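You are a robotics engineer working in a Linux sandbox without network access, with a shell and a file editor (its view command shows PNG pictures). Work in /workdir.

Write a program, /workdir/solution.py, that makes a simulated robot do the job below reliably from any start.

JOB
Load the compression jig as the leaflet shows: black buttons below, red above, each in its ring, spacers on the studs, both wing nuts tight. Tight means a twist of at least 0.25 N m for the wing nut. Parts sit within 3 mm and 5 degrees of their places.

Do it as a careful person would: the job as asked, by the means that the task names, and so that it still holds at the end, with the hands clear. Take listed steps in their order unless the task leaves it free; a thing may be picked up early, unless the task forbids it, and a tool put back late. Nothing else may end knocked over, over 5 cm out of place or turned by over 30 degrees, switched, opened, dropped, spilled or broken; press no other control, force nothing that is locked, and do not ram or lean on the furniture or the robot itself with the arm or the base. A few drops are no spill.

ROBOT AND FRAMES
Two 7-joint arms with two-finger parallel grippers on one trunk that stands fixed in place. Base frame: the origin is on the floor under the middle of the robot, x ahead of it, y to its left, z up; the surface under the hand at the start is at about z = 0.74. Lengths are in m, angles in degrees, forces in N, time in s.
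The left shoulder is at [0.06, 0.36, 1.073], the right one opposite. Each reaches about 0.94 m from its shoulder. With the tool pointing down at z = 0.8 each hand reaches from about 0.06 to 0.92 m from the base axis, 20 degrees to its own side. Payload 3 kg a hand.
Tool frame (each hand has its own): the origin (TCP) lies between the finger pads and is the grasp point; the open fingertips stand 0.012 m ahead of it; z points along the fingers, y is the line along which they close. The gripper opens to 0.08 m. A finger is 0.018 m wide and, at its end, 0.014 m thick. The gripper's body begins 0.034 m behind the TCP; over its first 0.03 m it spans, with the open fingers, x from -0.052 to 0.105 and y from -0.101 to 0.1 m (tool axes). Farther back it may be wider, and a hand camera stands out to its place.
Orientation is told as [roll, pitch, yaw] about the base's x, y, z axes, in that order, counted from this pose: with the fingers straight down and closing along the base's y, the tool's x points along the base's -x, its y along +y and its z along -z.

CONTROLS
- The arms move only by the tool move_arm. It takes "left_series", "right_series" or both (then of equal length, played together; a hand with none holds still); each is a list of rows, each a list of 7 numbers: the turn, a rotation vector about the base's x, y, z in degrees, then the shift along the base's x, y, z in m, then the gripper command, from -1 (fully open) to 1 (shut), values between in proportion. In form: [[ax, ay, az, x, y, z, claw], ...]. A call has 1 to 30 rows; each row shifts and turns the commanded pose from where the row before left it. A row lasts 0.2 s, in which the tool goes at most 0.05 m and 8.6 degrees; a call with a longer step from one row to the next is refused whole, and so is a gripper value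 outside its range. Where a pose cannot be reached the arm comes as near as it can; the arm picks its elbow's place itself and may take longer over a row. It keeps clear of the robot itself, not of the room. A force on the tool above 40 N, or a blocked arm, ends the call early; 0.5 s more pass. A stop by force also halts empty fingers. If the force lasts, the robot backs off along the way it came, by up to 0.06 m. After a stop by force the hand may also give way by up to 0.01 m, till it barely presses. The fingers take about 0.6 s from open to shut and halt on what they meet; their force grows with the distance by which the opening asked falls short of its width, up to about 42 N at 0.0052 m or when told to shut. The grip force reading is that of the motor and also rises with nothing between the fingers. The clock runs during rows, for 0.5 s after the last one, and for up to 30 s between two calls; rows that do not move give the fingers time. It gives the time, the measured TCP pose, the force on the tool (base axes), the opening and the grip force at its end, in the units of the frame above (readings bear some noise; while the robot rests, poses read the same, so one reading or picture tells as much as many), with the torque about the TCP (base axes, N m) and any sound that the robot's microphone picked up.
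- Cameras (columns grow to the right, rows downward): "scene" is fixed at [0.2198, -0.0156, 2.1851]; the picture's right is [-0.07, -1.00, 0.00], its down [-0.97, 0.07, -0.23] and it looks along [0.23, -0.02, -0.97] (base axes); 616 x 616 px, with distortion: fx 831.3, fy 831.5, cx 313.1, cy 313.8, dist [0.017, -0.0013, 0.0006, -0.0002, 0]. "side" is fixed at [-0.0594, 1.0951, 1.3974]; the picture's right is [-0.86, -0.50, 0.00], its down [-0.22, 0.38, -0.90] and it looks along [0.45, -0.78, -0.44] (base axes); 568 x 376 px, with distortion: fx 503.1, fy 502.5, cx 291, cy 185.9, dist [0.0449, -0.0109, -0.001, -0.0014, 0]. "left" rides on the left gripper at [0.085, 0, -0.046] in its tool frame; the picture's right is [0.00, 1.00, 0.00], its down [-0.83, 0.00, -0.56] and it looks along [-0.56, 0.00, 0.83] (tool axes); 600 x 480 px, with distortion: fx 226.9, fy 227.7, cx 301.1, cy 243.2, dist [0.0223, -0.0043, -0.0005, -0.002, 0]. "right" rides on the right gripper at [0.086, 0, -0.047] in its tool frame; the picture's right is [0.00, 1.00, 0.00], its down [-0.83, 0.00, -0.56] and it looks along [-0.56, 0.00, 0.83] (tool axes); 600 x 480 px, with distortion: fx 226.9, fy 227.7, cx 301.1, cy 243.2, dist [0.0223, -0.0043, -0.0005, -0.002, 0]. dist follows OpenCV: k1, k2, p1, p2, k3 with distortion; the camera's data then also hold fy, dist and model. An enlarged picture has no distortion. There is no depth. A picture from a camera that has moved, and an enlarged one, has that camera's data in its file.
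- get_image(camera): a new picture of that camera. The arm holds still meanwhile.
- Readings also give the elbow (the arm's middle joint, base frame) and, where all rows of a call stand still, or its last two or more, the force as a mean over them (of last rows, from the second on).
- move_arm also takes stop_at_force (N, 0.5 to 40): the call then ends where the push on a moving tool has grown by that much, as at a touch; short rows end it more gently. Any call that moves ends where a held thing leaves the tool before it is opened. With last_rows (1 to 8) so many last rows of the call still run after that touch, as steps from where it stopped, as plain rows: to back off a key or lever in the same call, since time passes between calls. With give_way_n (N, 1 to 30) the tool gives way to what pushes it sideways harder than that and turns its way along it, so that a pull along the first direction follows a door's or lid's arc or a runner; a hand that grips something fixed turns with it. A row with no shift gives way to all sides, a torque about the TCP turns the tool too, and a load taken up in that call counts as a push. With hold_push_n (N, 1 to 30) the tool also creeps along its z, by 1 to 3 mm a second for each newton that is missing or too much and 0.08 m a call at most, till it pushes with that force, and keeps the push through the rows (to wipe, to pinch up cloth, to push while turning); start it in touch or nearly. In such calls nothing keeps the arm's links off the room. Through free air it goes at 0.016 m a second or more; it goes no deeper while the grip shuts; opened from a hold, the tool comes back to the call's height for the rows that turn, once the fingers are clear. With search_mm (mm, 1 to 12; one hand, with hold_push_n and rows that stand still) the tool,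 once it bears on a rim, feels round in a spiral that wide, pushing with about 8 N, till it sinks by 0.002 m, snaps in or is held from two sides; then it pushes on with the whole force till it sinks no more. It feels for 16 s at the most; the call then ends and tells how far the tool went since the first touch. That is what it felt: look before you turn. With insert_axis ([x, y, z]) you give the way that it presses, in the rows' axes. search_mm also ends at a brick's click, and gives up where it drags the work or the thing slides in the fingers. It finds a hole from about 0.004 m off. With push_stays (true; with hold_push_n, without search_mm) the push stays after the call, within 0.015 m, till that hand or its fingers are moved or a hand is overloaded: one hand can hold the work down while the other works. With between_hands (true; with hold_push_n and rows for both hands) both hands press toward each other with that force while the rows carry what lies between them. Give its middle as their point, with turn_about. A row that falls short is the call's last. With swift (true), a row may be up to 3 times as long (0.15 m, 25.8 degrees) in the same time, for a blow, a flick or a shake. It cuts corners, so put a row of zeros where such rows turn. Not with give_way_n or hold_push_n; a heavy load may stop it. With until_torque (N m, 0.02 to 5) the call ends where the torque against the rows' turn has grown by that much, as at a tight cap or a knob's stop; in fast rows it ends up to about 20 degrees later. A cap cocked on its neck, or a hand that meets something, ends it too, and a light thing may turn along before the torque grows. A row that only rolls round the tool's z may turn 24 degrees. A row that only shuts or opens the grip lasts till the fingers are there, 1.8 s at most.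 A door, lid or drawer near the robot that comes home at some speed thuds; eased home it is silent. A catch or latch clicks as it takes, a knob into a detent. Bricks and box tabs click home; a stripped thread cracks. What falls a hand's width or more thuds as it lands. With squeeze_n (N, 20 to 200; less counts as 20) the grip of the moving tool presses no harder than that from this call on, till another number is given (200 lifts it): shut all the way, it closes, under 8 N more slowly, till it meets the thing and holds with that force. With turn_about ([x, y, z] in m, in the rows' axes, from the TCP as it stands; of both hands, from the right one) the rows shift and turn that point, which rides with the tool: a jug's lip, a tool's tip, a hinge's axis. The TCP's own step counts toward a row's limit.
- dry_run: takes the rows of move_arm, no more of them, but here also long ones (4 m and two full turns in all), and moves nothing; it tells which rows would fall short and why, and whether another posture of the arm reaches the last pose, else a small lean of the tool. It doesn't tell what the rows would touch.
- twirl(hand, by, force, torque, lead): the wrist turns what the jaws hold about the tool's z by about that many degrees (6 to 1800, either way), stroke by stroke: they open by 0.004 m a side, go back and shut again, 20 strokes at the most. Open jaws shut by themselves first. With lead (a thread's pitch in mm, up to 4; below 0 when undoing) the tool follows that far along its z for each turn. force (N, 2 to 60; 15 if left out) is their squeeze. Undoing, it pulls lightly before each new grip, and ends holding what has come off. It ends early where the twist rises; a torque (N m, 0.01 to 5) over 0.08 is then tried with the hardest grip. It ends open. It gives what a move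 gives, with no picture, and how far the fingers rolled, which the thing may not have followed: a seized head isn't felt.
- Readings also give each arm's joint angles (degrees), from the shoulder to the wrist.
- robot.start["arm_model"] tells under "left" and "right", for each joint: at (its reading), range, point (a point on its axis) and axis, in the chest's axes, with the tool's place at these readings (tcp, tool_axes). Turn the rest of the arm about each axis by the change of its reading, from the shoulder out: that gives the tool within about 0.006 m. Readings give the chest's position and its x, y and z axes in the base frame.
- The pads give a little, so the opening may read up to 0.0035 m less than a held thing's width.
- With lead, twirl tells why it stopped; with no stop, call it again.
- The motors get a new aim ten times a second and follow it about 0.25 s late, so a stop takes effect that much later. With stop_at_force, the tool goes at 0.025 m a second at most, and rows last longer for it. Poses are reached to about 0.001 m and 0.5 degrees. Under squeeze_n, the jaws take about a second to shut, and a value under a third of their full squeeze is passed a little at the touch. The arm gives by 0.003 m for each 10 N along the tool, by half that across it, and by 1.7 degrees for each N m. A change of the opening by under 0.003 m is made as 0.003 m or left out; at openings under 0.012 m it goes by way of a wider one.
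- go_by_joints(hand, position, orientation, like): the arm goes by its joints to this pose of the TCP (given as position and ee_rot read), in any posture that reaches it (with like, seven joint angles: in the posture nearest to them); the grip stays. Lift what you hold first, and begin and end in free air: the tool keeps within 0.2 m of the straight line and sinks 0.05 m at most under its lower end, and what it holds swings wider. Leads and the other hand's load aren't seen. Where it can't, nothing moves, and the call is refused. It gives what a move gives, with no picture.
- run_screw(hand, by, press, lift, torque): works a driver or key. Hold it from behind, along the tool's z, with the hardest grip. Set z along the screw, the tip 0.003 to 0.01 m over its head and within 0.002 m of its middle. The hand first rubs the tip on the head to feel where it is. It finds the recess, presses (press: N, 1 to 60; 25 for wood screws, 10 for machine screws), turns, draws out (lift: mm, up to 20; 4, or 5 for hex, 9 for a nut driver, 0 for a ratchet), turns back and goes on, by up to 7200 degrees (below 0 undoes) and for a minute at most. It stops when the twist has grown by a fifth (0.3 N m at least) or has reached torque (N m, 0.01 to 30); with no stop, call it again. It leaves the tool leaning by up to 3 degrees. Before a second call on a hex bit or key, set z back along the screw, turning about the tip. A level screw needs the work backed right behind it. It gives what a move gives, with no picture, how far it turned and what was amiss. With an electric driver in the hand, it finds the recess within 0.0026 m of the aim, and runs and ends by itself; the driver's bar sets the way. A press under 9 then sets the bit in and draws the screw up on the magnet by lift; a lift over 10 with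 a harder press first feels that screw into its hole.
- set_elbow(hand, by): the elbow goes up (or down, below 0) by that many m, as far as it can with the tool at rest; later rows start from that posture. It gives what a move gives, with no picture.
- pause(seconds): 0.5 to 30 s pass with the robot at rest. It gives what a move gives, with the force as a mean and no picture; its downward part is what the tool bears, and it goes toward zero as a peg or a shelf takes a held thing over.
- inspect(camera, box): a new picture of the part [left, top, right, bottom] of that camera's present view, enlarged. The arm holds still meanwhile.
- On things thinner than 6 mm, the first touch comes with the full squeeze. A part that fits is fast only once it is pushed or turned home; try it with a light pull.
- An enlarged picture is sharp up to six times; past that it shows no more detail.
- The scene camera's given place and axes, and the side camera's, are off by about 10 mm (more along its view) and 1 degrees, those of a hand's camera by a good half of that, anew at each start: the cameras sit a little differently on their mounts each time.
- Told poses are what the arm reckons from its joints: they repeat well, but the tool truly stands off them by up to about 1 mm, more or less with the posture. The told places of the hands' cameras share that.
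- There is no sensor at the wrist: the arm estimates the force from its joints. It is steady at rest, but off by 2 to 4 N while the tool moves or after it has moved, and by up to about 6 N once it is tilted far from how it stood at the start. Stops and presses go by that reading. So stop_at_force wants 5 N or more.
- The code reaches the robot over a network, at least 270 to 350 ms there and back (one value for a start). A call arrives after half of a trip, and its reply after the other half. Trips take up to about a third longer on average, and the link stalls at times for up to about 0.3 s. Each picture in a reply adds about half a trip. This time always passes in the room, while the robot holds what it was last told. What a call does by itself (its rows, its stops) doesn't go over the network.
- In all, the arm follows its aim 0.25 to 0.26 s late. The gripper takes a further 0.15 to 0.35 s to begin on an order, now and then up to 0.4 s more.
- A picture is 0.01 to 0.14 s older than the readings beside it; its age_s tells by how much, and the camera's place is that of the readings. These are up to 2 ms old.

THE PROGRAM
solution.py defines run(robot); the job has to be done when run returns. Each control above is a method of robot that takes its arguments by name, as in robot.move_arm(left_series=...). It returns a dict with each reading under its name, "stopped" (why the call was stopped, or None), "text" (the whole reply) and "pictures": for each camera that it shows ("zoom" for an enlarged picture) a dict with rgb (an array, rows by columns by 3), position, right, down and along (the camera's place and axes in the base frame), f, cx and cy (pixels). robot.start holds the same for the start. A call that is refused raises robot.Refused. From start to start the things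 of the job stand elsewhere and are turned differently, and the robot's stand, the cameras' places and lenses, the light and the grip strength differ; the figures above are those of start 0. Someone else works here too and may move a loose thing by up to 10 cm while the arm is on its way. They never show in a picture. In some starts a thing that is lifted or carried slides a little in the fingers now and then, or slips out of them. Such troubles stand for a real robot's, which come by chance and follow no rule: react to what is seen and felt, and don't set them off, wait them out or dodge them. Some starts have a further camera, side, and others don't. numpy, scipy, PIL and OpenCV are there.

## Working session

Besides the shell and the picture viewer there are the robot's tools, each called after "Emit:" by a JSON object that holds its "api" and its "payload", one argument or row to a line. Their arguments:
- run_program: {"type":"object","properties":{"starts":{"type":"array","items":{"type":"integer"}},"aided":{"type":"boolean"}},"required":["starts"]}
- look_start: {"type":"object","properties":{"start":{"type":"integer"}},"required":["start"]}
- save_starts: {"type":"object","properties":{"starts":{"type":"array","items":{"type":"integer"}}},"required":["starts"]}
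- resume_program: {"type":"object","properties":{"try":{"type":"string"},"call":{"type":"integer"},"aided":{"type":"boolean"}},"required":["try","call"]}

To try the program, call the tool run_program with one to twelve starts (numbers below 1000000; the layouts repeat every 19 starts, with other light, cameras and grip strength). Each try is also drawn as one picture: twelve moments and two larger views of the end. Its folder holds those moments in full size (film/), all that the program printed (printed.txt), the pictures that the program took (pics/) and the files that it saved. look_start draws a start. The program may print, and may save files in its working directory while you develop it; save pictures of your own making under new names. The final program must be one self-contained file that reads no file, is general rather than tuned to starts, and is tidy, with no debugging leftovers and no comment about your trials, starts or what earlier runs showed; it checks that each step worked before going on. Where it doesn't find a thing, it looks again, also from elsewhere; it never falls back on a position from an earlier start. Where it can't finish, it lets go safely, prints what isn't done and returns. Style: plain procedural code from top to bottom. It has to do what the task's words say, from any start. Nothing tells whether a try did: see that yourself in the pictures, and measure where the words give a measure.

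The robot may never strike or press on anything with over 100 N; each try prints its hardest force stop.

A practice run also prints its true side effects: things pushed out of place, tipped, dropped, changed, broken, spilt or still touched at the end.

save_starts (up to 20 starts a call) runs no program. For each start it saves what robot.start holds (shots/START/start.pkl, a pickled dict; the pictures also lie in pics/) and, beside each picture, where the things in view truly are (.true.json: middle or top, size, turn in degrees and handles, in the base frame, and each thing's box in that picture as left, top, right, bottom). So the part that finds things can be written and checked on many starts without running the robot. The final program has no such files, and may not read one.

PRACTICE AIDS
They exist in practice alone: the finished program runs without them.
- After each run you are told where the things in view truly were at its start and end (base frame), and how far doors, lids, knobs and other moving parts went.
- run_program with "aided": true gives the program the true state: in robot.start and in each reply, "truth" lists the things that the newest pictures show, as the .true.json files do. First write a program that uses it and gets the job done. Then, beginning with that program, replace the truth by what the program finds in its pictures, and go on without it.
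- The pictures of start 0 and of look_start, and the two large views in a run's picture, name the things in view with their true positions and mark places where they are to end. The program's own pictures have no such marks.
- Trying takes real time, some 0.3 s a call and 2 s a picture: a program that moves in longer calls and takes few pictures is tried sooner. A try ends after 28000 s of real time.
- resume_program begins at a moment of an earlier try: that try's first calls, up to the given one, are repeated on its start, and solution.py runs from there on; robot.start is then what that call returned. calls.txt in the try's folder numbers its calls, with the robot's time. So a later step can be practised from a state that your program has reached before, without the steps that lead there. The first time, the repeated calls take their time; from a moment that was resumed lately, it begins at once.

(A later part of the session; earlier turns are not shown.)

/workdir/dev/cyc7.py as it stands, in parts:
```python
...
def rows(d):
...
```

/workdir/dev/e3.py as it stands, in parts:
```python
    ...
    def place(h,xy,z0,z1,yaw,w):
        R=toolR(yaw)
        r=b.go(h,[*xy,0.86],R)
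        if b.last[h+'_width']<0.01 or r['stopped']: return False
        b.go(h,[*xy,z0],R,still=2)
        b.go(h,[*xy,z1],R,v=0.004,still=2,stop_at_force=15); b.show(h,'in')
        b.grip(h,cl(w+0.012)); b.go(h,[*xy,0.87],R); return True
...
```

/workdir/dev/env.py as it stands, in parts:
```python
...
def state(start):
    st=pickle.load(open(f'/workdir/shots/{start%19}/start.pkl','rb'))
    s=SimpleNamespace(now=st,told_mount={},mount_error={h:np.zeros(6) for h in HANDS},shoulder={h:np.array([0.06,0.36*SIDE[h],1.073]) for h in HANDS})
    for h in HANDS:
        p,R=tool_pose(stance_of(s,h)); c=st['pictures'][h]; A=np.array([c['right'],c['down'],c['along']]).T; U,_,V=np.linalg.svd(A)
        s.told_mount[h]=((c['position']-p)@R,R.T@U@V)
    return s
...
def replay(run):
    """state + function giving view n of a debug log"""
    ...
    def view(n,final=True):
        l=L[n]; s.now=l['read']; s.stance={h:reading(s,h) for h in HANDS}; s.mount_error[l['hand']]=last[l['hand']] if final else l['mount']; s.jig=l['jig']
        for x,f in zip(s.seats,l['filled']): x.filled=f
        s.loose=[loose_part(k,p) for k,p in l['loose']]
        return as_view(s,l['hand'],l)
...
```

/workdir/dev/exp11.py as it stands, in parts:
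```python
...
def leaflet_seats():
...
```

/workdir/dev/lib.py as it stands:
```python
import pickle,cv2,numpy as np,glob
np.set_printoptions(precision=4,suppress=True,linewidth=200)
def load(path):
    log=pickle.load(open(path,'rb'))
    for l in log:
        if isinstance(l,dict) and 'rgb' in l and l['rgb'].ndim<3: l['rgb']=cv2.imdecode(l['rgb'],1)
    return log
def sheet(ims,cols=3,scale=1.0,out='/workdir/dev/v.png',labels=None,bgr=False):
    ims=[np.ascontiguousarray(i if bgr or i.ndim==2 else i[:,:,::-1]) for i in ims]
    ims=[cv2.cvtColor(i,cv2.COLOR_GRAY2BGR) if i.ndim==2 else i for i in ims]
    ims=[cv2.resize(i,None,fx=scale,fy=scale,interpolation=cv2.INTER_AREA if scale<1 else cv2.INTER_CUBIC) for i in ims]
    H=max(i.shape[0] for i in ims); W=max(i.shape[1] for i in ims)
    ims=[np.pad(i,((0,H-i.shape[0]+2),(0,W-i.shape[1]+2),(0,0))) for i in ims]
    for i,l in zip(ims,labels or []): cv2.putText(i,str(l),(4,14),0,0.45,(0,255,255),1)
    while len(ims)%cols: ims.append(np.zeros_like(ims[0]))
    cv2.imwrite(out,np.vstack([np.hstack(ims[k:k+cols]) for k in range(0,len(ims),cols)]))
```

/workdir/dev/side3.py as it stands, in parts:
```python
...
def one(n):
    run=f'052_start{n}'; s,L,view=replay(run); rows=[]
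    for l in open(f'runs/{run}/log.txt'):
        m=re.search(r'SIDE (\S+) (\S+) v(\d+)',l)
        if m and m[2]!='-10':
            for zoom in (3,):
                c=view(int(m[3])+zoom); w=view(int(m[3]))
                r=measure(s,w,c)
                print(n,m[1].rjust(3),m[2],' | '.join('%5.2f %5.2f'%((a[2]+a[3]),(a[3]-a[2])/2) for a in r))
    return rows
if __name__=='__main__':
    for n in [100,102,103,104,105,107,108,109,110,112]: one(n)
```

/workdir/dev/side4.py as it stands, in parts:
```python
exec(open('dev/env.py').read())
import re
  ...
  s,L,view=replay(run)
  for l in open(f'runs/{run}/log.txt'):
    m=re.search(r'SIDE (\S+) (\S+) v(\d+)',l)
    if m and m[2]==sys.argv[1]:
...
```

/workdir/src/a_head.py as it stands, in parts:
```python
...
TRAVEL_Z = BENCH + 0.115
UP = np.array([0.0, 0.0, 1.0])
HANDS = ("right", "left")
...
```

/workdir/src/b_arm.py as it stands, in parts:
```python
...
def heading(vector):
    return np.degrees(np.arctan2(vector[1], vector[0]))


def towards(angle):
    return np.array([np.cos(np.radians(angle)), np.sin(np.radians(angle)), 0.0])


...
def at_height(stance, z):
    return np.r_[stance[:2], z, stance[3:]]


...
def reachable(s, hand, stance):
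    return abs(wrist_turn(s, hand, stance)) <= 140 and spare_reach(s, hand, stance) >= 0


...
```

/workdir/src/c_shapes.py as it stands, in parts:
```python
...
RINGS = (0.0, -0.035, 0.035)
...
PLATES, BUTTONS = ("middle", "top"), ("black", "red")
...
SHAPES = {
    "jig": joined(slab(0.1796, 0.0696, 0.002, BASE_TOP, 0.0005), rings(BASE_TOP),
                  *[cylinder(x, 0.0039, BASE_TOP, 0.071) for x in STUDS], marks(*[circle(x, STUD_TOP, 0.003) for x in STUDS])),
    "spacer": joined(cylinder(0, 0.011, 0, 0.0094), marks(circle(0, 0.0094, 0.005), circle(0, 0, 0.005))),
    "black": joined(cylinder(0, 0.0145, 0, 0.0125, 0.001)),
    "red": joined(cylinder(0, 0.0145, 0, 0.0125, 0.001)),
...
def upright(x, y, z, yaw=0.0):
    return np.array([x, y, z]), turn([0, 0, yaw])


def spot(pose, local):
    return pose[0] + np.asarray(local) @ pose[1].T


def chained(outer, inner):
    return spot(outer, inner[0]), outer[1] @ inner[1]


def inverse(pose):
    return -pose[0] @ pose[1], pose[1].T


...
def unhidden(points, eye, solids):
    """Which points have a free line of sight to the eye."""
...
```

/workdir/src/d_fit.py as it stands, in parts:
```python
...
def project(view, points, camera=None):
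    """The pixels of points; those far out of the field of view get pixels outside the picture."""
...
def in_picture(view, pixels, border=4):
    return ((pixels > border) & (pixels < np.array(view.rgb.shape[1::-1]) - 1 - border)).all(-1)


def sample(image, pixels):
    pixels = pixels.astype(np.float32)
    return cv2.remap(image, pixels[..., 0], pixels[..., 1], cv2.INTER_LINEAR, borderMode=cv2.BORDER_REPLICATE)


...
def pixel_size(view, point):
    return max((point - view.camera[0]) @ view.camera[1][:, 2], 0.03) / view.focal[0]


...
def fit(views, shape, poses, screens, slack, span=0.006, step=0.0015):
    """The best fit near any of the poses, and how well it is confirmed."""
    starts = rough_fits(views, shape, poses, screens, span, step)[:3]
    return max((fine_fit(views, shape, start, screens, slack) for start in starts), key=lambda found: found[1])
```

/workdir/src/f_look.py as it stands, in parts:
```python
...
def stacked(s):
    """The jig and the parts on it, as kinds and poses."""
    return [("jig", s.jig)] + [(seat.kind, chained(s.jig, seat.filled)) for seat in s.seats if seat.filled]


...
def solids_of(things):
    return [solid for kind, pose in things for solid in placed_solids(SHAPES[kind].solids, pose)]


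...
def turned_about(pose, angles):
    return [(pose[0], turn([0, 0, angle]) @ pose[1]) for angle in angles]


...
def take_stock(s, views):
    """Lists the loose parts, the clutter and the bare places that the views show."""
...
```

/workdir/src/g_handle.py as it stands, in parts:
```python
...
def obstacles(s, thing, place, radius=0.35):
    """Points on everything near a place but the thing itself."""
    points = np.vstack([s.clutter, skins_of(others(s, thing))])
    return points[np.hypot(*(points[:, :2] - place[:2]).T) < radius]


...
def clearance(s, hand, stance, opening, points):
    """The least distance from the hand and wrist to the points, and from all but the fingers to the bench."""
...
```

View /tmp/a.png

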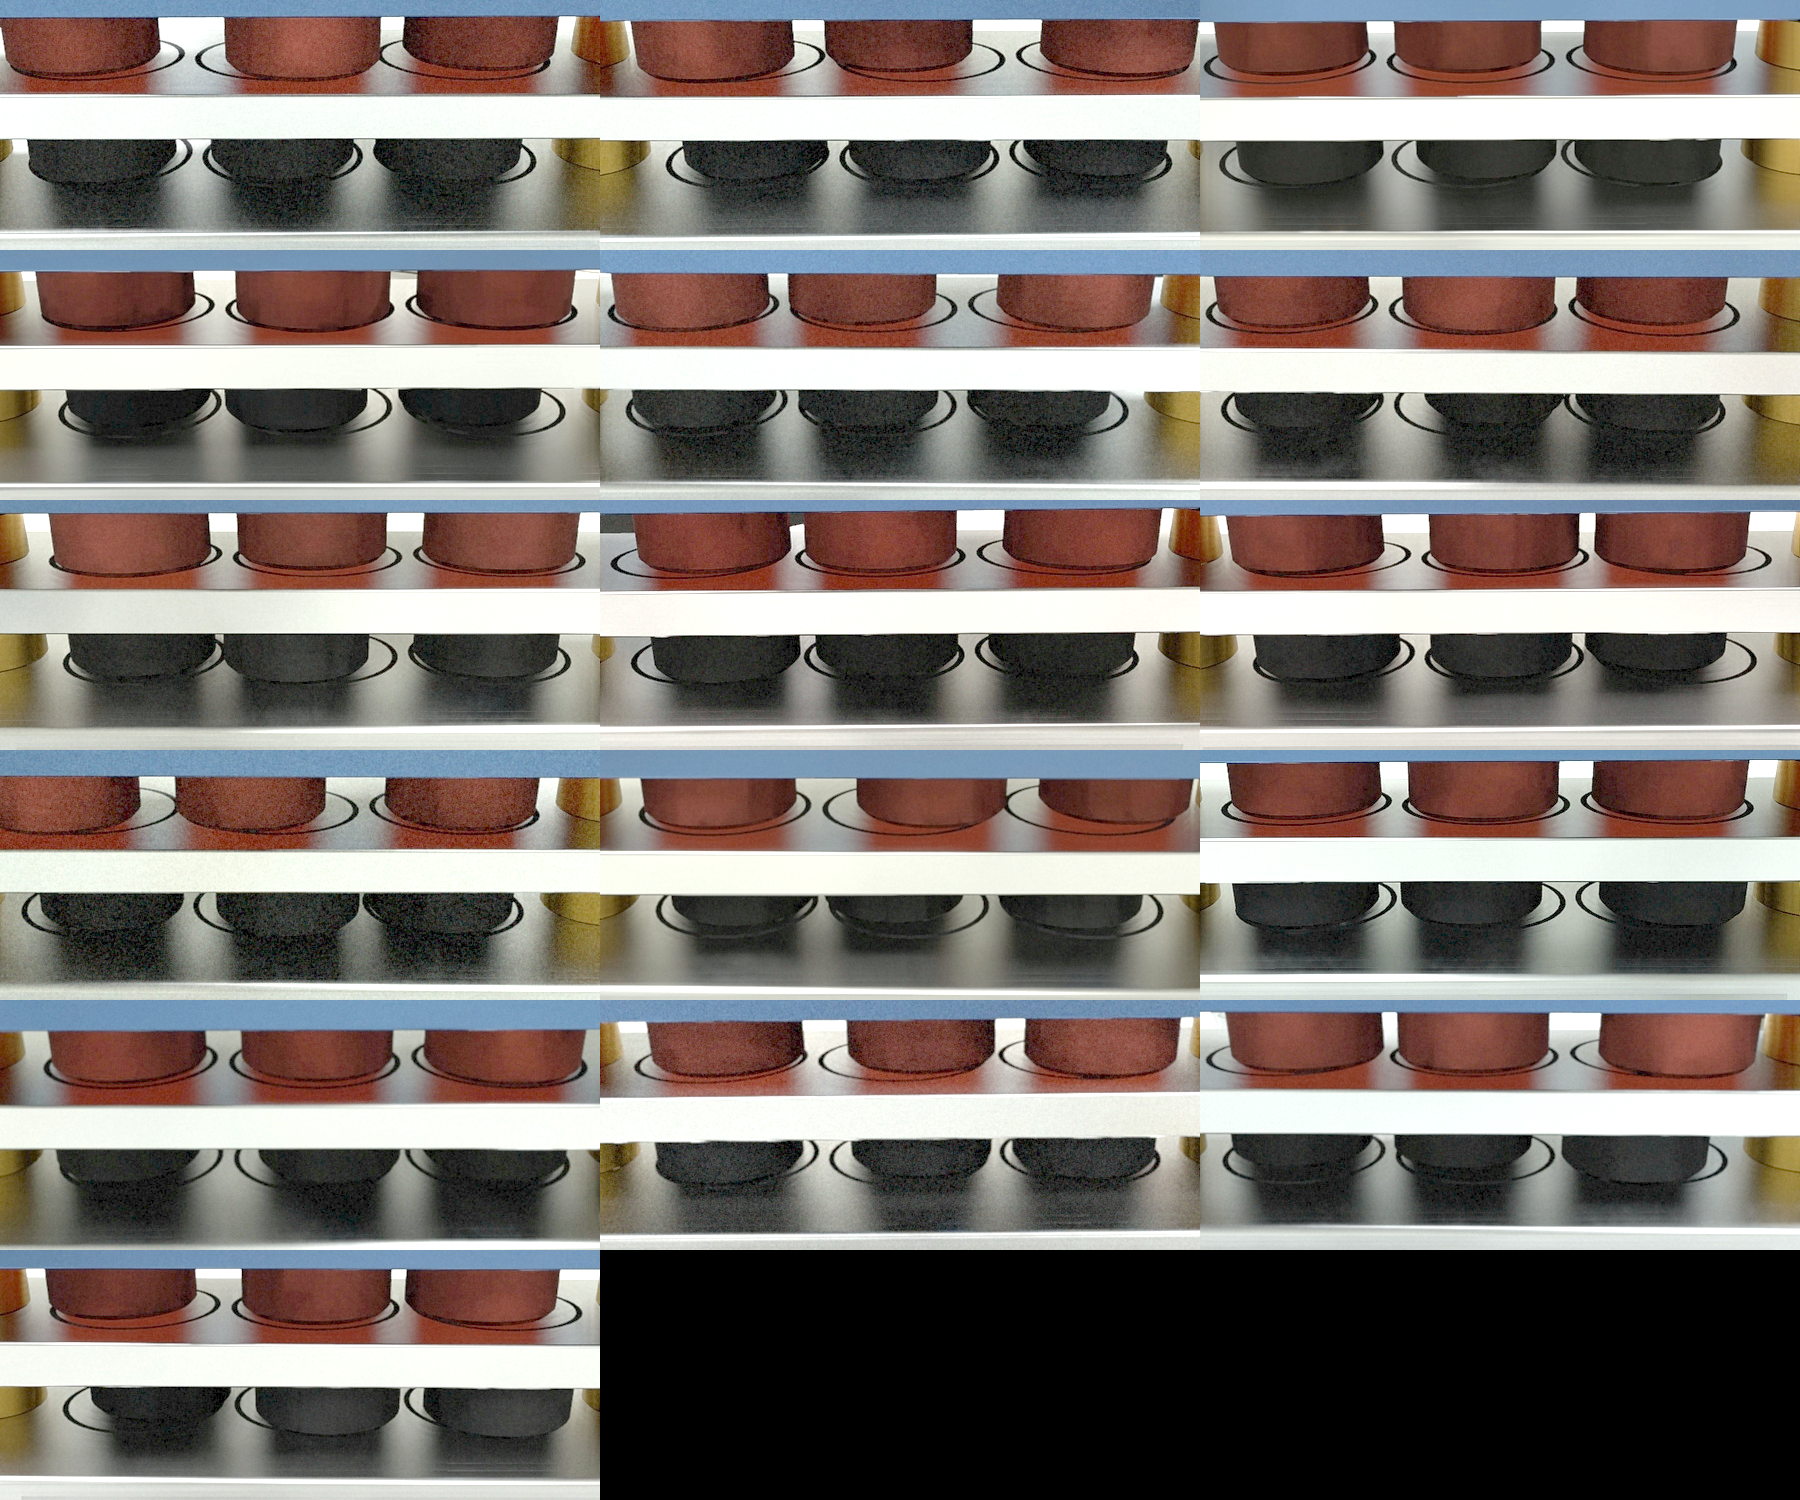

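```bash
cd /workdir; cat > dev/side5.py <<'E'
exec(open('dev/env.py').read())
import re,json
from multiprocessing import Pool
TICKS=np.arange(-0.008,0.0081,0.00025); SH=np.array(list(product(TICKS,TICKS,[0.0])))
def outline(view,place,front):
    eye=view.camera[0]-place; a0=heading(eye); half=np.degrees(np.arccos(0.0145/np.hypot(*eye[:2])))
    P=[];T=[]
    for sg in (-1,1):
        for z in np.arange(0.001,0.0115,0.0007): P.append(0.0145*towards(a0+sg*half)+z*UP); T.append(UP)
        for a in np.arange(front,66,4): P.append(0.0135*towards(a0+sg*a)); T.append(towards(a0+sg*a+90))
    P=np.array(P)+place; T=np.array(T)
    px=project(view,P); al=project(view,P+1e-4*T)-px; n=al[:,::-1]*[1,-1]/np.linalg.norm(al,axis=1,keepdims=True)
    n*=np.sign(((px-project(view,place+0.005*UP))*n).sum(1))[:,None]
    return P,n
def scores(view,place,axes,screens,front,gap,top):
    P,n=outline(view,place,front)
    g=cv2.GaussianBlur(view.rgb[...,1],(0,0),0.8)/view.white[1]
    B=np.clip(g/top,0,1)**0.7
    Q=P+(SH@axes.T)[:,None]; px=project(view,Q); d=n*gap/pixel_size(view,place)
    vis=unhidden(Q.reshape(-1,3),view.camera[0],screens).reshape(Q.shape[:2])&in_picture(view,px)
    sc=(sample(B,px+d)-sample(B,px-d)-0.5*sample(B,px-3*d))*vis
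    return sc.sum(1)/(vis.sum(1)+3)
def prep(s,whole,close):
    nominal=leaflet_seats()
    jig,q=fit([whole],SHAPES['jig'],turned_about(s.jig,(0,-3,3)),solids_of(stacked(s)[1:]),[0.003,0.003,0.001,0.3,0.3,2])
    plates=[(x.kind,chained(jig,upright(*x.place))) for x in nominal if x.kind in PLATES]
    mid,qm=fit([whole,close],SHAPES['middle'],[plates[0][1]],solids_of(plates[1:]+[(x.kind,chained(jig,upright(*x.place))) for x in nominal if x.kind in ('red','spacer')]),[0.001,0.001,0.0007,0.2,0.2,1],0,0.001)
    return jig,mid,solids_of([plates[1],('middle',mid)])
VAR=[(10,0.0003,0.5),(34,0.0003,0.5),(34,0.0002,0.5),(34,0.0003,0.3),(34,0.0003,0.8),(70,0.0003,0.5)]
def one(n):
    run=f'052_start{n}'; s,L,view=replay(run); rows=[]
    for l in open(f'runs/{run}/log.txt'):
        m=re.search(r'SIDE (\S+) (\S+) v(\d+)',l)
        if m and m[2]!='-10':
            c=view(int(m[3])+3); w=view(int(m[3])); jig,mid,screens=prep(s,w,c)
            for i,(x,y) in enumerate(zip(leaflet_seats(),s.seats)):
                if x.kind in BUTTONS:
                    z=x.place[2] if x.kind=='black' else chained(inverse(jig),mid)[0][2]+0.008
                    rows.append(dict(n=n,side=int(m[1]),tilt=int(m[2]),i=i,kind=x.kind,true=(y.filled[0]-x.place)[:2],z=z-x.place[2],
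                      S=[scores(c,spot(jig,[x.place[0],0,z]),jig[1],screens,*v).astype('f4') for v in VAR]))
    return rows
def rep(tag,E):
    E=np.array(E)*1e3; d=np.hypot(*E.T)
    print(tag,len(E),'ex sd %.2f | ey med %.2f sd %.2f | err 50%% %.2f 90%% %.2f max %s'%(E[:,0].std(),np.median(E[:,1]),E[:,1].std(),np.median(d),np.percentile(d,90),np.sort(d)[-4:].round(1)))
if __name__=='__main__':
    R=sum(Pool(2).map(one,[100,102,103,104,105,107,108,109,110,112]),[])
    pickle.dump(R,open('/tmp/side5.pkl','wb'))
    for k,v in enumerate(VAR):
      for tilt in (-30,-52):
        for kind in BUTTONS:
            A=[r for r in R if r['tilt']==tilt and r['kind']==kind]
            rep(f'{v} {tilt} {kind} one ',[(SH[r['S'][k].argmax(),:2]-r['true'])*[1,np.sign(r['side'])] for r in A])
            rep(f'{v} {tilt} {kind} both',[(SH[(r['S'][k]+q['S'][k]).argmax(),:2]-r['true']) for r in A for q in A if r['side']>q['side'] and (r['n'],r['i'])==(q['n'],q['i'])])
E
time python3 dev/side5.py 2>&1 | grep -v Warn
```

```text
(10, 0.0003, 0.5) -30 black one  54 ex sd 1.06 | ey med -0.63 sd 1.31 | err 50% 0.80 90% 2.44 max [2.9 3.7 7.6 7.6]
(10, 0.0003, 0.5) -30 black both 24 ex sd 0.47 | ey med -0.24 sd 0.60 | err 50% 0.50 90% 1.31 max [1.  1.4 1.9 2. ]
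(10, 0.0003, 0.5) -30 red one  54 ex sd 0.45 | ey med -0.27 sd 0.70 | err 50% 0.71 90% 1.20 max [1.6 1.8 2.1 2.5]
(10, 0.0003, 0.5) -30 red both 24 ex sd 0.41 | ey med -0.23 sd 0.44 | err 50% 0.54 90% 0.86 max [0.9 0.9 0.9 1.4]
(10, 0.0003, 0.5) -52 black one  48 ex sd 0.95 | ey med 0.89 sd 1.48 | err 50% 1.13 90% 1.94 max [2.  2.9 5.6 7.8]
(10, 0.0003, 0.5) -52 black both 18 ex sd 0.50 | ey med 0.01 sd 0.57 | err 50% 0.59 90% 1.12 max [1.  1.1 1.3 1.8]
(10, 0.0003, 0.5) -52 red one  48 ex sd 0.69 | ey med 1.51 sd 1.51 | err 50% 1.73 90% 3.03 max [3.3 3.4 4.2 5.6]
(10, 0.0003, 0.5) -52 red both 18 ex sd 0.45 | ey med -0.04 sd 1.28 | err 50% 0.81 90% 1.61 max [1.4 1.4 2.1 4.2]
(34, 0.0003, 0.5) -30 black one  54 ex sd 0.59 | ey med -0.10 sd 1.08 | err 50% 0.68 90% 1.78 max [2.7 2.9 3.7 4. ]
(34, 0.0003, 0.5) -30 black both 24 ex sd 0.42 | ey med -0.26 sd 0.36 | err 50% 0.50 90% 0.93 max [0.8 1.  1.  1.4]
(34, 0.0003, 0.5) -30 red one  54 ex sd 0.50 | ey med -0.03 sd 0.85 | err 50% 0.70 90% 1.42 max [1.6 1.9 2.5 3.4]
(34, 0.0003, 0.5) -30 red both 24 ex sd 0.41 | ey med -0.23 sd 0.47 | err 50% 0.68 90% 0.98 max [0.9 1.  1.1 1.4]
(34, 0.0003, 0.5) -52 black one  48 ex sd 0.97 | ey med 1.03 sd 1.58 | err 50% 1.29 90% 2.54 max [2.9 2.9 5.6 7.8]
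(34, 0.0003, 0.5) -52 black both 18 ex sd 0.50 | ey med 0.01 sd 0.56 | err 50% 0.51 90% 1.12 max [1.  1.1 1.3 1.8]
(34, 0.0003, 0.5) -52 red one  48 ex sd 0.66 | ey med 1.52 sd 1.20 | err 50% 1.75 90% 2.65 max [3.1 3.2 3.3 4.2]
(34, 0.0003, 0.5) -52 red both 18 ex sd 0.47 | ey med 0.08 sd 0.79 | err 50% 0.66 90% 1.22 max [1.  1.  1.7 2.1]
(34, 0.0002, 0.5) -30 black one  54 ex sd 1.15 | ey med -0.09 sd 1.31 | err 50% 0.56 90% 2.68 max [3.6 3.7 5.6 7.6]
(34, 0.0002, 0.5) -30 black both 24 ex sd 0.41 | ey med -0.24 sd 0.35 | err 50% 0.41 90% 0.93 max [0.8 1.  1.  1.4]
(34, 0.0002, 0.5) -30 red one  54 ex sd 0.53 | ey med -0.03 sd 1.18 | err 50% 0.75 90% 1.57 max [3.1 3.3 3.7 4.4]
(34, 0.0002, 0.5) -30 red both 24 ex sd 0.39 | ey med -0.29 sd 0.47 | err 50% 0.59 90% 0.92 max [0.9 0.9 1.  1.3]
(34, 0.0002, 0.5) -52 black one  48 ex sd 0.99 | ey med 1.22 sd 1.59 | err 50% 1.39 90% 2.48 max [2.9 3.8 5.6 7.8]
(34, 0.0002, 0.5) -52 black both 18 ex sd 0.50 | ey med 0.05 sd 0.61 | err 50% 0.61 90% 1.12 max [1.  1.1 1.3 1.8]
(34, 0.0002, 0.5) -52 red one  48 ex sd 0.65 | ey med 1.39 sd 0.93 | err 50% 1.57 90% 2.64 max [2.8 3.  3.3 3.5]
(34, 0.0002, 0.5) -52 red both 18 ex sd 0.46 | ey med -0.25 sd 0.90 | err 50% 0.81 90% 1.47 max [1.2 1.4 1.6 2.1]
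(34, 0.0003, 0.3) -30 black one  54 ex sd 0.60 | ey med -0.11 sd 1.03 | err 50% 0.62 90% 1.76 max [2.1 2.7 3.5 3.9]
(34, 0.0003, 0.3) -30 black both 24 ex sd 0.46 | ey med -0.20 sd 0.50 | err 50% 0.50 90% 1.15 max [1.1 1.2 1.4 1.7]
(34, 0.0003, 0.3) -30 red one  54 ex sd 0.48 | ey med -0.21 sd 1.07 | err 50% 0.68 90% 1.58 max [2.2 2.2 3.3 4.5]
(34, 0.0003, 0.3) -30 red both 24 ex sd 0.44 | ey med -0.33 sd 0.50 | err 50% 0.70 90% 1.05 max [1.  1.1 1.1 1.2]
(34, 0.0003, 0.3) -52 black one  48 ex sd 0.71 | ey med 1.39 sd 0.90 | err 50% 1.43 90% 2.56 max [2.6 3.2 3.2 3.6]
(34, 0.0003, 0.3) -52 black both 18 ex sd 0.50 | ey med -0.00 sd 0.62 | err 50% 0.60 90% 1.19 max [0.9 1.1 1.5 2. ]
(34, 0.0003, 0.3) -52 red one  48 ex sd 0.80 | ey med 2.13 sd 1.12 | err 50% 2.23 90% 3.51 max [3.6 3.7 4.  4.5]
(34, 0.0003, 0.3) -52 red both 18 ex sd 0.51 | ey med -0.15 sd 1.15 | err 50% 1.22 90% 1.85 max [1.7 1.8 1.9 2.1]
(34, 0.0003, 0.8) -30 black one  54 ex sd 0.62 | ey med -0.21 sd 1.13 | err 50% 0.68 90% 1.98 max [2.7 3.5 3.7 4.4]
(34, 0.0003, 0.8) -30 black both 24 ex sd 0.43 | ey med -0.19 sd 0.34 | err 50% 0.40 90% 0.93 max [0.8 1.  1.  1.4]
(34, 0.0003, 0.8) -30 red one  54 ex sd 0.46 | ey med -0.15 sd 0.68 | err 50% 0.64 90% 1.20 max [1.6 1.6 1.9 2.2]
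(34, 0.0003, 0.8) -30 red both 24 ex sd 0.41 | ey med -0.24 sd 0.43 | err 50% 0.57 90% 0.86 max [0.8 0.9 1.  1.4]
(34, 0.0003, 0.8) -52 black one  48 ex sd 0.93 | ey med 0.74 sd 1.44 | err 50% 0.94 90% 1.86 max [2.  2.9 5.6 7.8]
(34, 0.0003, 0.8) -52 black both 18 ex sd 0.45 | ey med 0.07 sd 0.43 | err 50% 0.47 90% 0.82 max [0.8 0.8 0.9 1.4]
(34, 0.0003, 0.8) -52 red one  48 ex sd 0.57 | ey med 0.98 sd 1.07 | err 50% 1.19 90% 2.10 max [2.2 2.3 2.8 4. ]
(34, 0.0003, 0.8) -52 red both 18 ex sd 0.44 | ey med -0.04 sd 0.65 | err 50% 0.62 90% 1.13 max [1.  1.1 1.2 1.4]
(70, 0.0003, 0.5) -30 black one  54 ex sd 0.95 | ey med 0.92 sd 2.18 | err 50% 1.38 90% 3.67 max [ 4.   5.1  5.5 10.1]
(70, 0.0003, 0.5) -30 black both 24 ex sd 0.41 | ey med -0.13 sd 0.47 | err 50% 0.45 90% 0.99 max [1.  1.  1.  1.4]
(70, 0.0003, 0.5) -30 red one  54 ex sd 0.71 | ey med 1.71 sd 1.13 | err 50% 1.77 90% 3.26 max [3.6 3.7 3.7 4.5]
(70, 0.0003, 0.5) -30 red both 24 ex sd 0.43 | ey med -0.49 sd 0.71 | err 50% 0.83 90% 1.33 max [1.2 1.4 1.5 2.1]
(70, 0.0003, 0.5) -52 black one  48 ex sd 0.96 | ey med 1.76 sd 1.82 | err 50% 1.97 90% 2.90 max [ 3.1  3.2  3.8 10. ]
(70, 0.0003, 0.5) -52 black both 18 ex sd 0.53 | ey med 0.02 sd 1.11 | err 50% 0.68 90% 2.10 max [2.  2.  2.3 2.5]
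(70, 0.0003, 0.5) -52 red one  48 ex sd 0.74 | ey med 1.63 sd 1.11 | err 50% 1.84 90% 2.86 max [3.1 3.2 3.3 7.3]
(70, 0.0003, 0.5) -52 red both 18 ex sd 0.49 | ey med 0.20 sd 0.87 | err 50% 0.81 90% 1.43 max [1.2 1.2 1.9 2.1]
real	2m29.130s
user	4m46.380s
sys	0m5.912s
```

```bash
cd /workdir; cat > dev/side6.py <<'E'
exec(open('dev/side5.py').read().split("VAR=[")[0])
TICKS=np.arange(-0.007,0.0071,0.00035); SH=np.array(list(product(TICKS,TICKS,[0.0])))
def scores(view,place,axes,screens,front,gap,top,inner,pw):
    P,n=outline(view,place,front)
    g=cv2.GaussianBlur(view.rgb[...,1],(0,0),0.8)/view.white[1]
    B=np.clip(g/top,0,1)**pw
    Q=P+(SH@axes.T)[:,None]; px=project(view,Q); d=n*gap/pixel_size(view,place)
    vis=unhidden(Q.reshape(-1,3),view.camera[0],screens).reshape(Q.shape[:2])&in_picture(view,px)
    sc=(sample(B,px+d)-sample(B,px-d)-inner*sample(B,px-3*d))*vis
    return sc.sum(1)/(vis.sum(1)+3)
VAR=[(1,1,34,0.0003,0.8,0.5,0.7),(1,0,34,0.0003,0.8,0.5,0.7),(0,1,34,0.0003,0.8,0.5,0.7),(1,1,34,0.0003,0.8,0,0.7),(1,1,34,0.0003,0.8,1,0.7),(1,1,34,0.0003,1,0.5,0.5),(1,1,34,0.0003,0.8,0.5,1),(1,1,22,0.0003,0.8,0.5,0.7),(1,1,34,0.00045,0.8,0.5,0.7),(0,1,34,0.00045,0.8,0.5,0.7)]
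def one(n):
    run=f'052_start{n}'; s,L,view=replay(run); rows=[]
    for l in open(f'runs/{run}/log.txt'):
        m=re.search(r'SIDE (\S+) (\S+) v(\d+)',l)
        if m and m[2]=='-30':
            c=view(int(m[3])+3); w=view(int(m[3])); jig,mid,screens=prep(s,w,c)
            for i,(x,y) in enumerate(zip(leaflet_seats(),s.seats)):
                if x.kind in BUTTONS:
                    z=x.place[2] if x.kind=='black' else chained(inverse(jig),mid)[0][2]+0.008
                    rows.append(dict(n=n,side=int(m[1]),tilt=int(m[2]),i=i,x=x.place[0],kind=x.kind,true=(y.filled[0]-x.place)[:2],z=z-x.place[2],
                      S=[scores(c if v[0] else w,spot(jig,[x.place[0],0,z if v[1] else x.place[2]]),jig[1],screens,*v[2:]).astype('f4') for v in VAR]))
    return rows
def rep(tag,E):
    E=np.array(E)*1e3; d=np.hypot(*E.T)
    print(tag,len(E),'ex sd %.2f | ey med %.2f sd %.2f | err 50%% %.2f 90%% %.2f max %s'%(E[:,0].std(),np.median(E[:,1]),E[:,1].std(),np.median(d),np.percentile(d,90),np.sort(d)[-4:].round(1)))
if __name__=='__main__':
    R=sum(Pool(2).map(one,[100,102,103,104,105,107,108,109,110,112]),[])
    print('z',np.round([r['z']*1e3 for r in R if r['i']==8],2))
    for k,v in enumerate(VAR):
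        A=R
        rep(f'{v} one ',[(SH[r['S'][k].argmax(),:2]-r['true'])*[1,np.sign(r['side'])] for r in A])
        rep(f'{v} both',[(SH[(r['S'][k]+q['S'][k]).argmax(),:2]-r['true']) for r in A for q in A if r['side']>q['side'] and (r['n'],r['i'])==(q['n'],q['i'])])
    for kind in BUTTONS:
      for x in RINGS: print(kind,x,np.mean([(SH[(r['S'][0]+q['S'][0]).argmax(),:2]-r['true']) for r in R for q in R if r['side']>q['side'] and (r['n'],r['i'])==(q['n'],q['i']) and r['x']==x and r['kind']==kind],0)*1e3)
E
time python3 dev/side6.py 2>&1 | grep -v Warn
```

```text
z [ 0.12  0.1   0.02  0.16 -0.02  0.15  0.07  0.12 -0.02  0.11  0.09 -0.03 -0.01  0.14  0.01  0.19  0.05 -0.16]
(1, 1, 34, 0.0003, 0.8, 0.5, 0.7) one  108 ex sd 0.55 | ey med -0.15 sd 0.89 | err 50% 0.67 90% 1.57 max [2.3 2.9 3.5 4.4]
(1, 1, 34, 0.0003, 0.8, 0.5, 0.7) both 48 ex sd 0.45 | ey med -0.22 sd 0.42 | err 50% 0.50 90% 0.99 max [1.1 1.1 1.4 1.6]
(1, 0, 34, 0.0003, 0.8, 0.5, 0.7) one  108 ex sd 0.56 | ey med -0.13 sd 0.92 | err 50% 0.67 90% 1.65 max [2.1 2.9 3.5 4.4]
(1, 0, 34, 0.0003, 0.8, 0.5, 0.7) both 48 ex sd 0.45 | ey med -0.22 sd 0.39 | err 50% 0.48 90% 0.99 max [1.1 1.1 1.4 1.6]
(0, 1, 34, 0.0003, 0.8, 0.5, 0.7) one  108 ex sd 0.55 | ey med 0.12 sd 0.78 | err 50% 0.68 90% 1.42 max [2.  2.1 3.1 3.8]
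(0, 1, 34, 0.0003, 0.8, 0.5, 0.7) both 48 ex sd 0.45 | ey med -0.22 sd 0.42 | err 50% 0.49 90% 0.99 max [1.2 1.4 1.4 1.6]
(1, 1, 34, 0.0003, 0.8, 0, 0.7) one  108 ex sd 1.14 | ey med -0.18 sd 1.80 | err 50% 0.72 90% 4.25 max [7.5 7.5 7.8 8.1]
(1, 1, 34, 0.0003, 0.8, 0, 0.7) both 48 ex sd 0.45 | ey med -0.12 sd 0.37 | err 50% 0.38 90% 0.95 max [1.1 1.1 1.4 1.6]
(1, 1, 34, 0.0003, 0.8, 1, 0.7) one  108 ex sd 0.54 | ey med -0.18 sd 0.91 | err 50% 0.70 90% 1.57 max [2.3 2.9 3.5 4.4]
(1, 1, 34, 0.0003, 0.8, 1, 0.7) both 48 ex sd 0.45 | ey med -0.22 sd 0.43 | err 50% 0.51 90% 0.99 max [1.1 1.1 1.4 1.6]
(1, 1, 34, 0.0003, 1, 0.5, 0.5) one  108 ex sd 0.54 | ey med -0.17 sd 0.87 | err 50% 0.67 90% 1.61 max [2.3 2.4 3.5 4.4]
(1, 1, 34, 0.0003, 1, 0.5, 0.5) both 48 ex sd 0.46 | ey med -0.19 sd 0.42 | err 50% 0.50 90% 0.99 max [1.1 1.1 1.4 1.6]
(1, 1, 34, 0.0003, 0.8, 0.5, 1) one  108 ex sd 0.74 | ey med -0.28 sd 1.07 | err 50% 0.71 90% 1.63 max [3.  3.5 4.9 7.8]
(1, 1, 34, 0.0003, 0.8, 0.5, 1) both 48 ex sd 0.45 | ey med -0.20 sd 0.42 | err 50% 0.49 90% 0.99 max [1.1 1.1 1.4 1.7]
(1, 1, 22, 0.0003, 0.8, 0.5, 0.7) one  108 ex sd 0.72 | ey med -0.33 sd 0.97 | err 50% 0.70 90% 1.60 max [2.9 3.  3.5 7.8]
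(1, 1, 22, 0.0003, 0.8, 0.5, 0.7) both 48 ex sd 0.45 | ey med -0.19 sd 0.39 | err 50% 0.46 90% 0.99 max [1.1 1.1 1.4 1.6]
(1, 1, 34, 0.00045, 0.8, 0.5, 0.7) one  108 ex sd 0.55 | ey med -0.40 sd 1.00 | err 50% 0.74 90% 1.77 max [2.9 2.9 3.5 4.4]
(1, 1, 34, 0.00045, 0.8, 0.5, 0.7) both 48 ex sd 0.47 | ey med -0.21 sd 0.52 | err 50% 0.56 90% 1.11 max [1.2 1.4 1.4 1.6]
(0, 1, 34, 0.00045, 0.8, 0.5, 0.7) one  108 ex sd 0.51 | ey med -0.01 sd 0.77 | err 50% 0.69 90% 1.37 max [1.7 1.8 1.8 3.6]
(0, 1, 34, 0.00045, 0.8, 0.5, 0.7) both 48 ex sd 0.45 | ey med -0.20 sd 0.45 | err 50% 0.50 90% 0.99 max [1.2 1.4 1.4 1.6]
black 0.0 [-0.0771 -0.3915]
black -0.035 [-0.4403 -0.2168]
black 0.035 [ 0.166  -0.0827]
red 0.0 [ 0.0815 -0.0722]
red -0.035 [-0.1394 -0.5191]
red 0.035 [ 0.3492 -0.059 ]
real	1m6.076s
user	2m8.570s
sys	0m0.766s
```

```bash
cd /workdir; ls runs | tr '\n' ' ' | cut -c1-3000; cat > dev/side7.py <<'E'
exec(open('dev/env.py').read())
import json,os
done={}
for f in sorted(glob.glob('runs/0*_start*/log.pkl'))[::-1]:
    run=f.split('/')[1]; n=int(run.split('start')[1])%19
    if n in done: continue
    try:
        s,L,view=replay(run); views=[view(k) for k in range(2,8)]
        s.jig=L[min(40,len(L)-1)]['jig']
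        for x in s.seats: x.filled=None
        take_stock(s,views)
    except Exception as e:
        continue
    for x in s.seats: x.filled=upright(*x.place)
    s.loose=[]; done[n]=s
    for v in s.lens.values(): pass
pickle.dump({n:{k:getattr(s,k) for k in ('jig','seats','loose','clutter','shoulder','bare','inland')} for n,s in done.items()},open('/tmp/lay.pkl','wb'))
print(sorted(done))
E
time python3 dev/side7.py
cat > dev/side8.py <<'E'
exec(open('dev/env.py').read())
D=pickle.load(open('/tmp/lay.pkl','rb'))
for n in sorted(D):
    s=SimpleNamespace(**D[n]); points=obstacles(s,None,s.jig[0]); row=[]
    for tilt,back,z in ((-30,0.05,0.08),(-22,0.05,0.07)):
      for angle in (78,90,102,-78,-90,-102):
        yaw=heading(s.jig[1][:,0])+angle; st=np.r_[s.jig[0]-back*towards(yaw)+z*UP,0,tilt,yaw]
        row.append(''.join((h[0] if clearance(s,h,st,0.0,points)>0.01 else 'c') if reachable(s,h,st) and reachable(s,h,at_height(st,TRAVEL_Z)) else '.' for h in HANDS))
      row.append('|')
    print('%2d'%n,s.jig[0][:2].round(3),round(heading(s.jig[1][:,0])),' '.join(row))
E
python3 dev/side8.py
```

```text
002_start15 003_start0 004_start0 005_start0 006_start0 007_start0 008_start0 009_start0 010_start0 011_start0 012_start0 013_start1 013_start13 013_start2 013_start5 013_start6 013_start7 014_start1 014_start3 015_start3 016_start1 016_start3 017_start0 018_start0 019_start1 020_start1 021_start0 021_start1 021_start3 022_start1 023_start1 024_start1 025_start1 026_start0 026_start2 026_start4 026_start5 026_start7 026_start8 027_start8 028_start0 029_start1 029_start10 029_start11 029_start12 029_start13 029_start14 029_start15 029_start3 029_start4 029_start6 029_start8 029_start9 030_start1 030_start10 030_start16 030_start17 030_start18 030_start6 030_start7 030_start9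 031_start0 031_start17 031_start2 031_start22 031_start23 031_start27 031_start30 031_start5 032_start10 032_start11 032_start3 032_start4 033_start10 033_start11 033_start3 033_start4 034_start0 034_start13 034_start5 034_start8 035_start19 035_start21 035_start24 035_start25 035_start28 035_start32 036_start28 037_start39 037_start40 037_start44 037_start45 037_start50 037_start52 037_start53 037_start55 038_start100 038_start101 038_start102 038_start103 038_start104 038_start105 038_start106 038_start107 038_start108 038_start109 039_start101 040_start101 041_start101 042_start101 043_start101 044_start101 045_start110 045_start111 045_start112 045_start113 045_start114 045_start115 045_start116 045_start117 045_start118 045_start119 045_start120 045_start121 046_start101 047_start101 048_start122 048_start123 048_start124 048_start125 048_start126 048_start127 048_start128 048_start129 048_start130 048_start131 048_start132 048_start133 049_start101 049_start112 049_start118 049_start120 049_start121 049_start132 049_start139 049_start8 050_start0 050_start1 050_start19 050_start22 050_start23 050_start25 050_start3 050_start39 050_start4 050_start6 051_start0 051_start10 051_start11 051_start18 051_start3 051_start4 051_start5 051_start6 052_start100 052_start101 052_start102 052_start103 052_start104 052_start105 052_start106 052_start107 052_start108 052_start109 052_start110 052_start112 
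[0, 1, 2, 3, 4, 5, 6, 7, 8, 9, 10, 11, 12, 13, 14, 15, 16, 17, 18]
 0 [0.569 0.   ] 90 rl rl rl rl rl rl | rl rl rl rl rl rl |
 1 [0.641 0.037] -1 r. r. r. .l .l .l | r. r. r. .l .l .l |
 2 [0.6   0.025] -2 r. r. r. .l .l .l | r. r. r. .l .l .l |
 3 [ 0.504 -0.008] 10 r. r. r. .l .l .l | r. r. r. .l .l .l |
 4 [ 0.518 -0.001] 90 rl rl rl rl rl rl | rl rl rl rl rl rl |
 5 [0.567 0.012] 95 rl rl rl rl rl rl | rl rl rl rl rl rl |
 6 [ 0.547 -0.058] 103 rl rl rl rl rl rl | rl rl rl rl rl rl |
 7 [ 0.658 -0.129] 43 r. r. r. rl rl rl | r. r. r. rl rl rl |
 8 [0.685 0.068] 119 .. .l .l rl rl rl | .l .l .l rl rl rl |
 9 [ 0.447 -0.282] 151 .l .l .l r. .. .. | .l .l .l r. r. .. |
10 [0.53  0.015] 9 r. r. r. .l .l .l | r. r. r. .l .l .l |
11 [ 0.542 -0.198] 57 r. r. r. rl rl rl | r. r. r. rl rl rl |
12 [ 0.552 -0.129] 41 r. r. r. rl rl rl | r. r. r. rl rl rl |
13 [0.4   0.094] 165 .l .l .l r. r. r. | .l .l .l r. r. r. |
14 [ 0.608 -0.18 ] 2 r. r. r. .l .l .l | r. r. r. .l .l .l |
15 [ 0.717 -0.001] 90 .. .. .. rl rl rl | .. .. .. rl rl rl |
16 [ 0.639 -0.189] 101 r. r. .. rl rl rl | r. r. .. rl rl rl |
17 [ 0.62  -0.069] 156 .l .l .l r. r. r. | .l .l .l r. r. r. |
18 [0.551 0.004] 166 .l .l .l r. r. r. | .l .l .l r. r. r. |
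real	1m14.743s
user	1m38.422s
sys	0m0.731s
```

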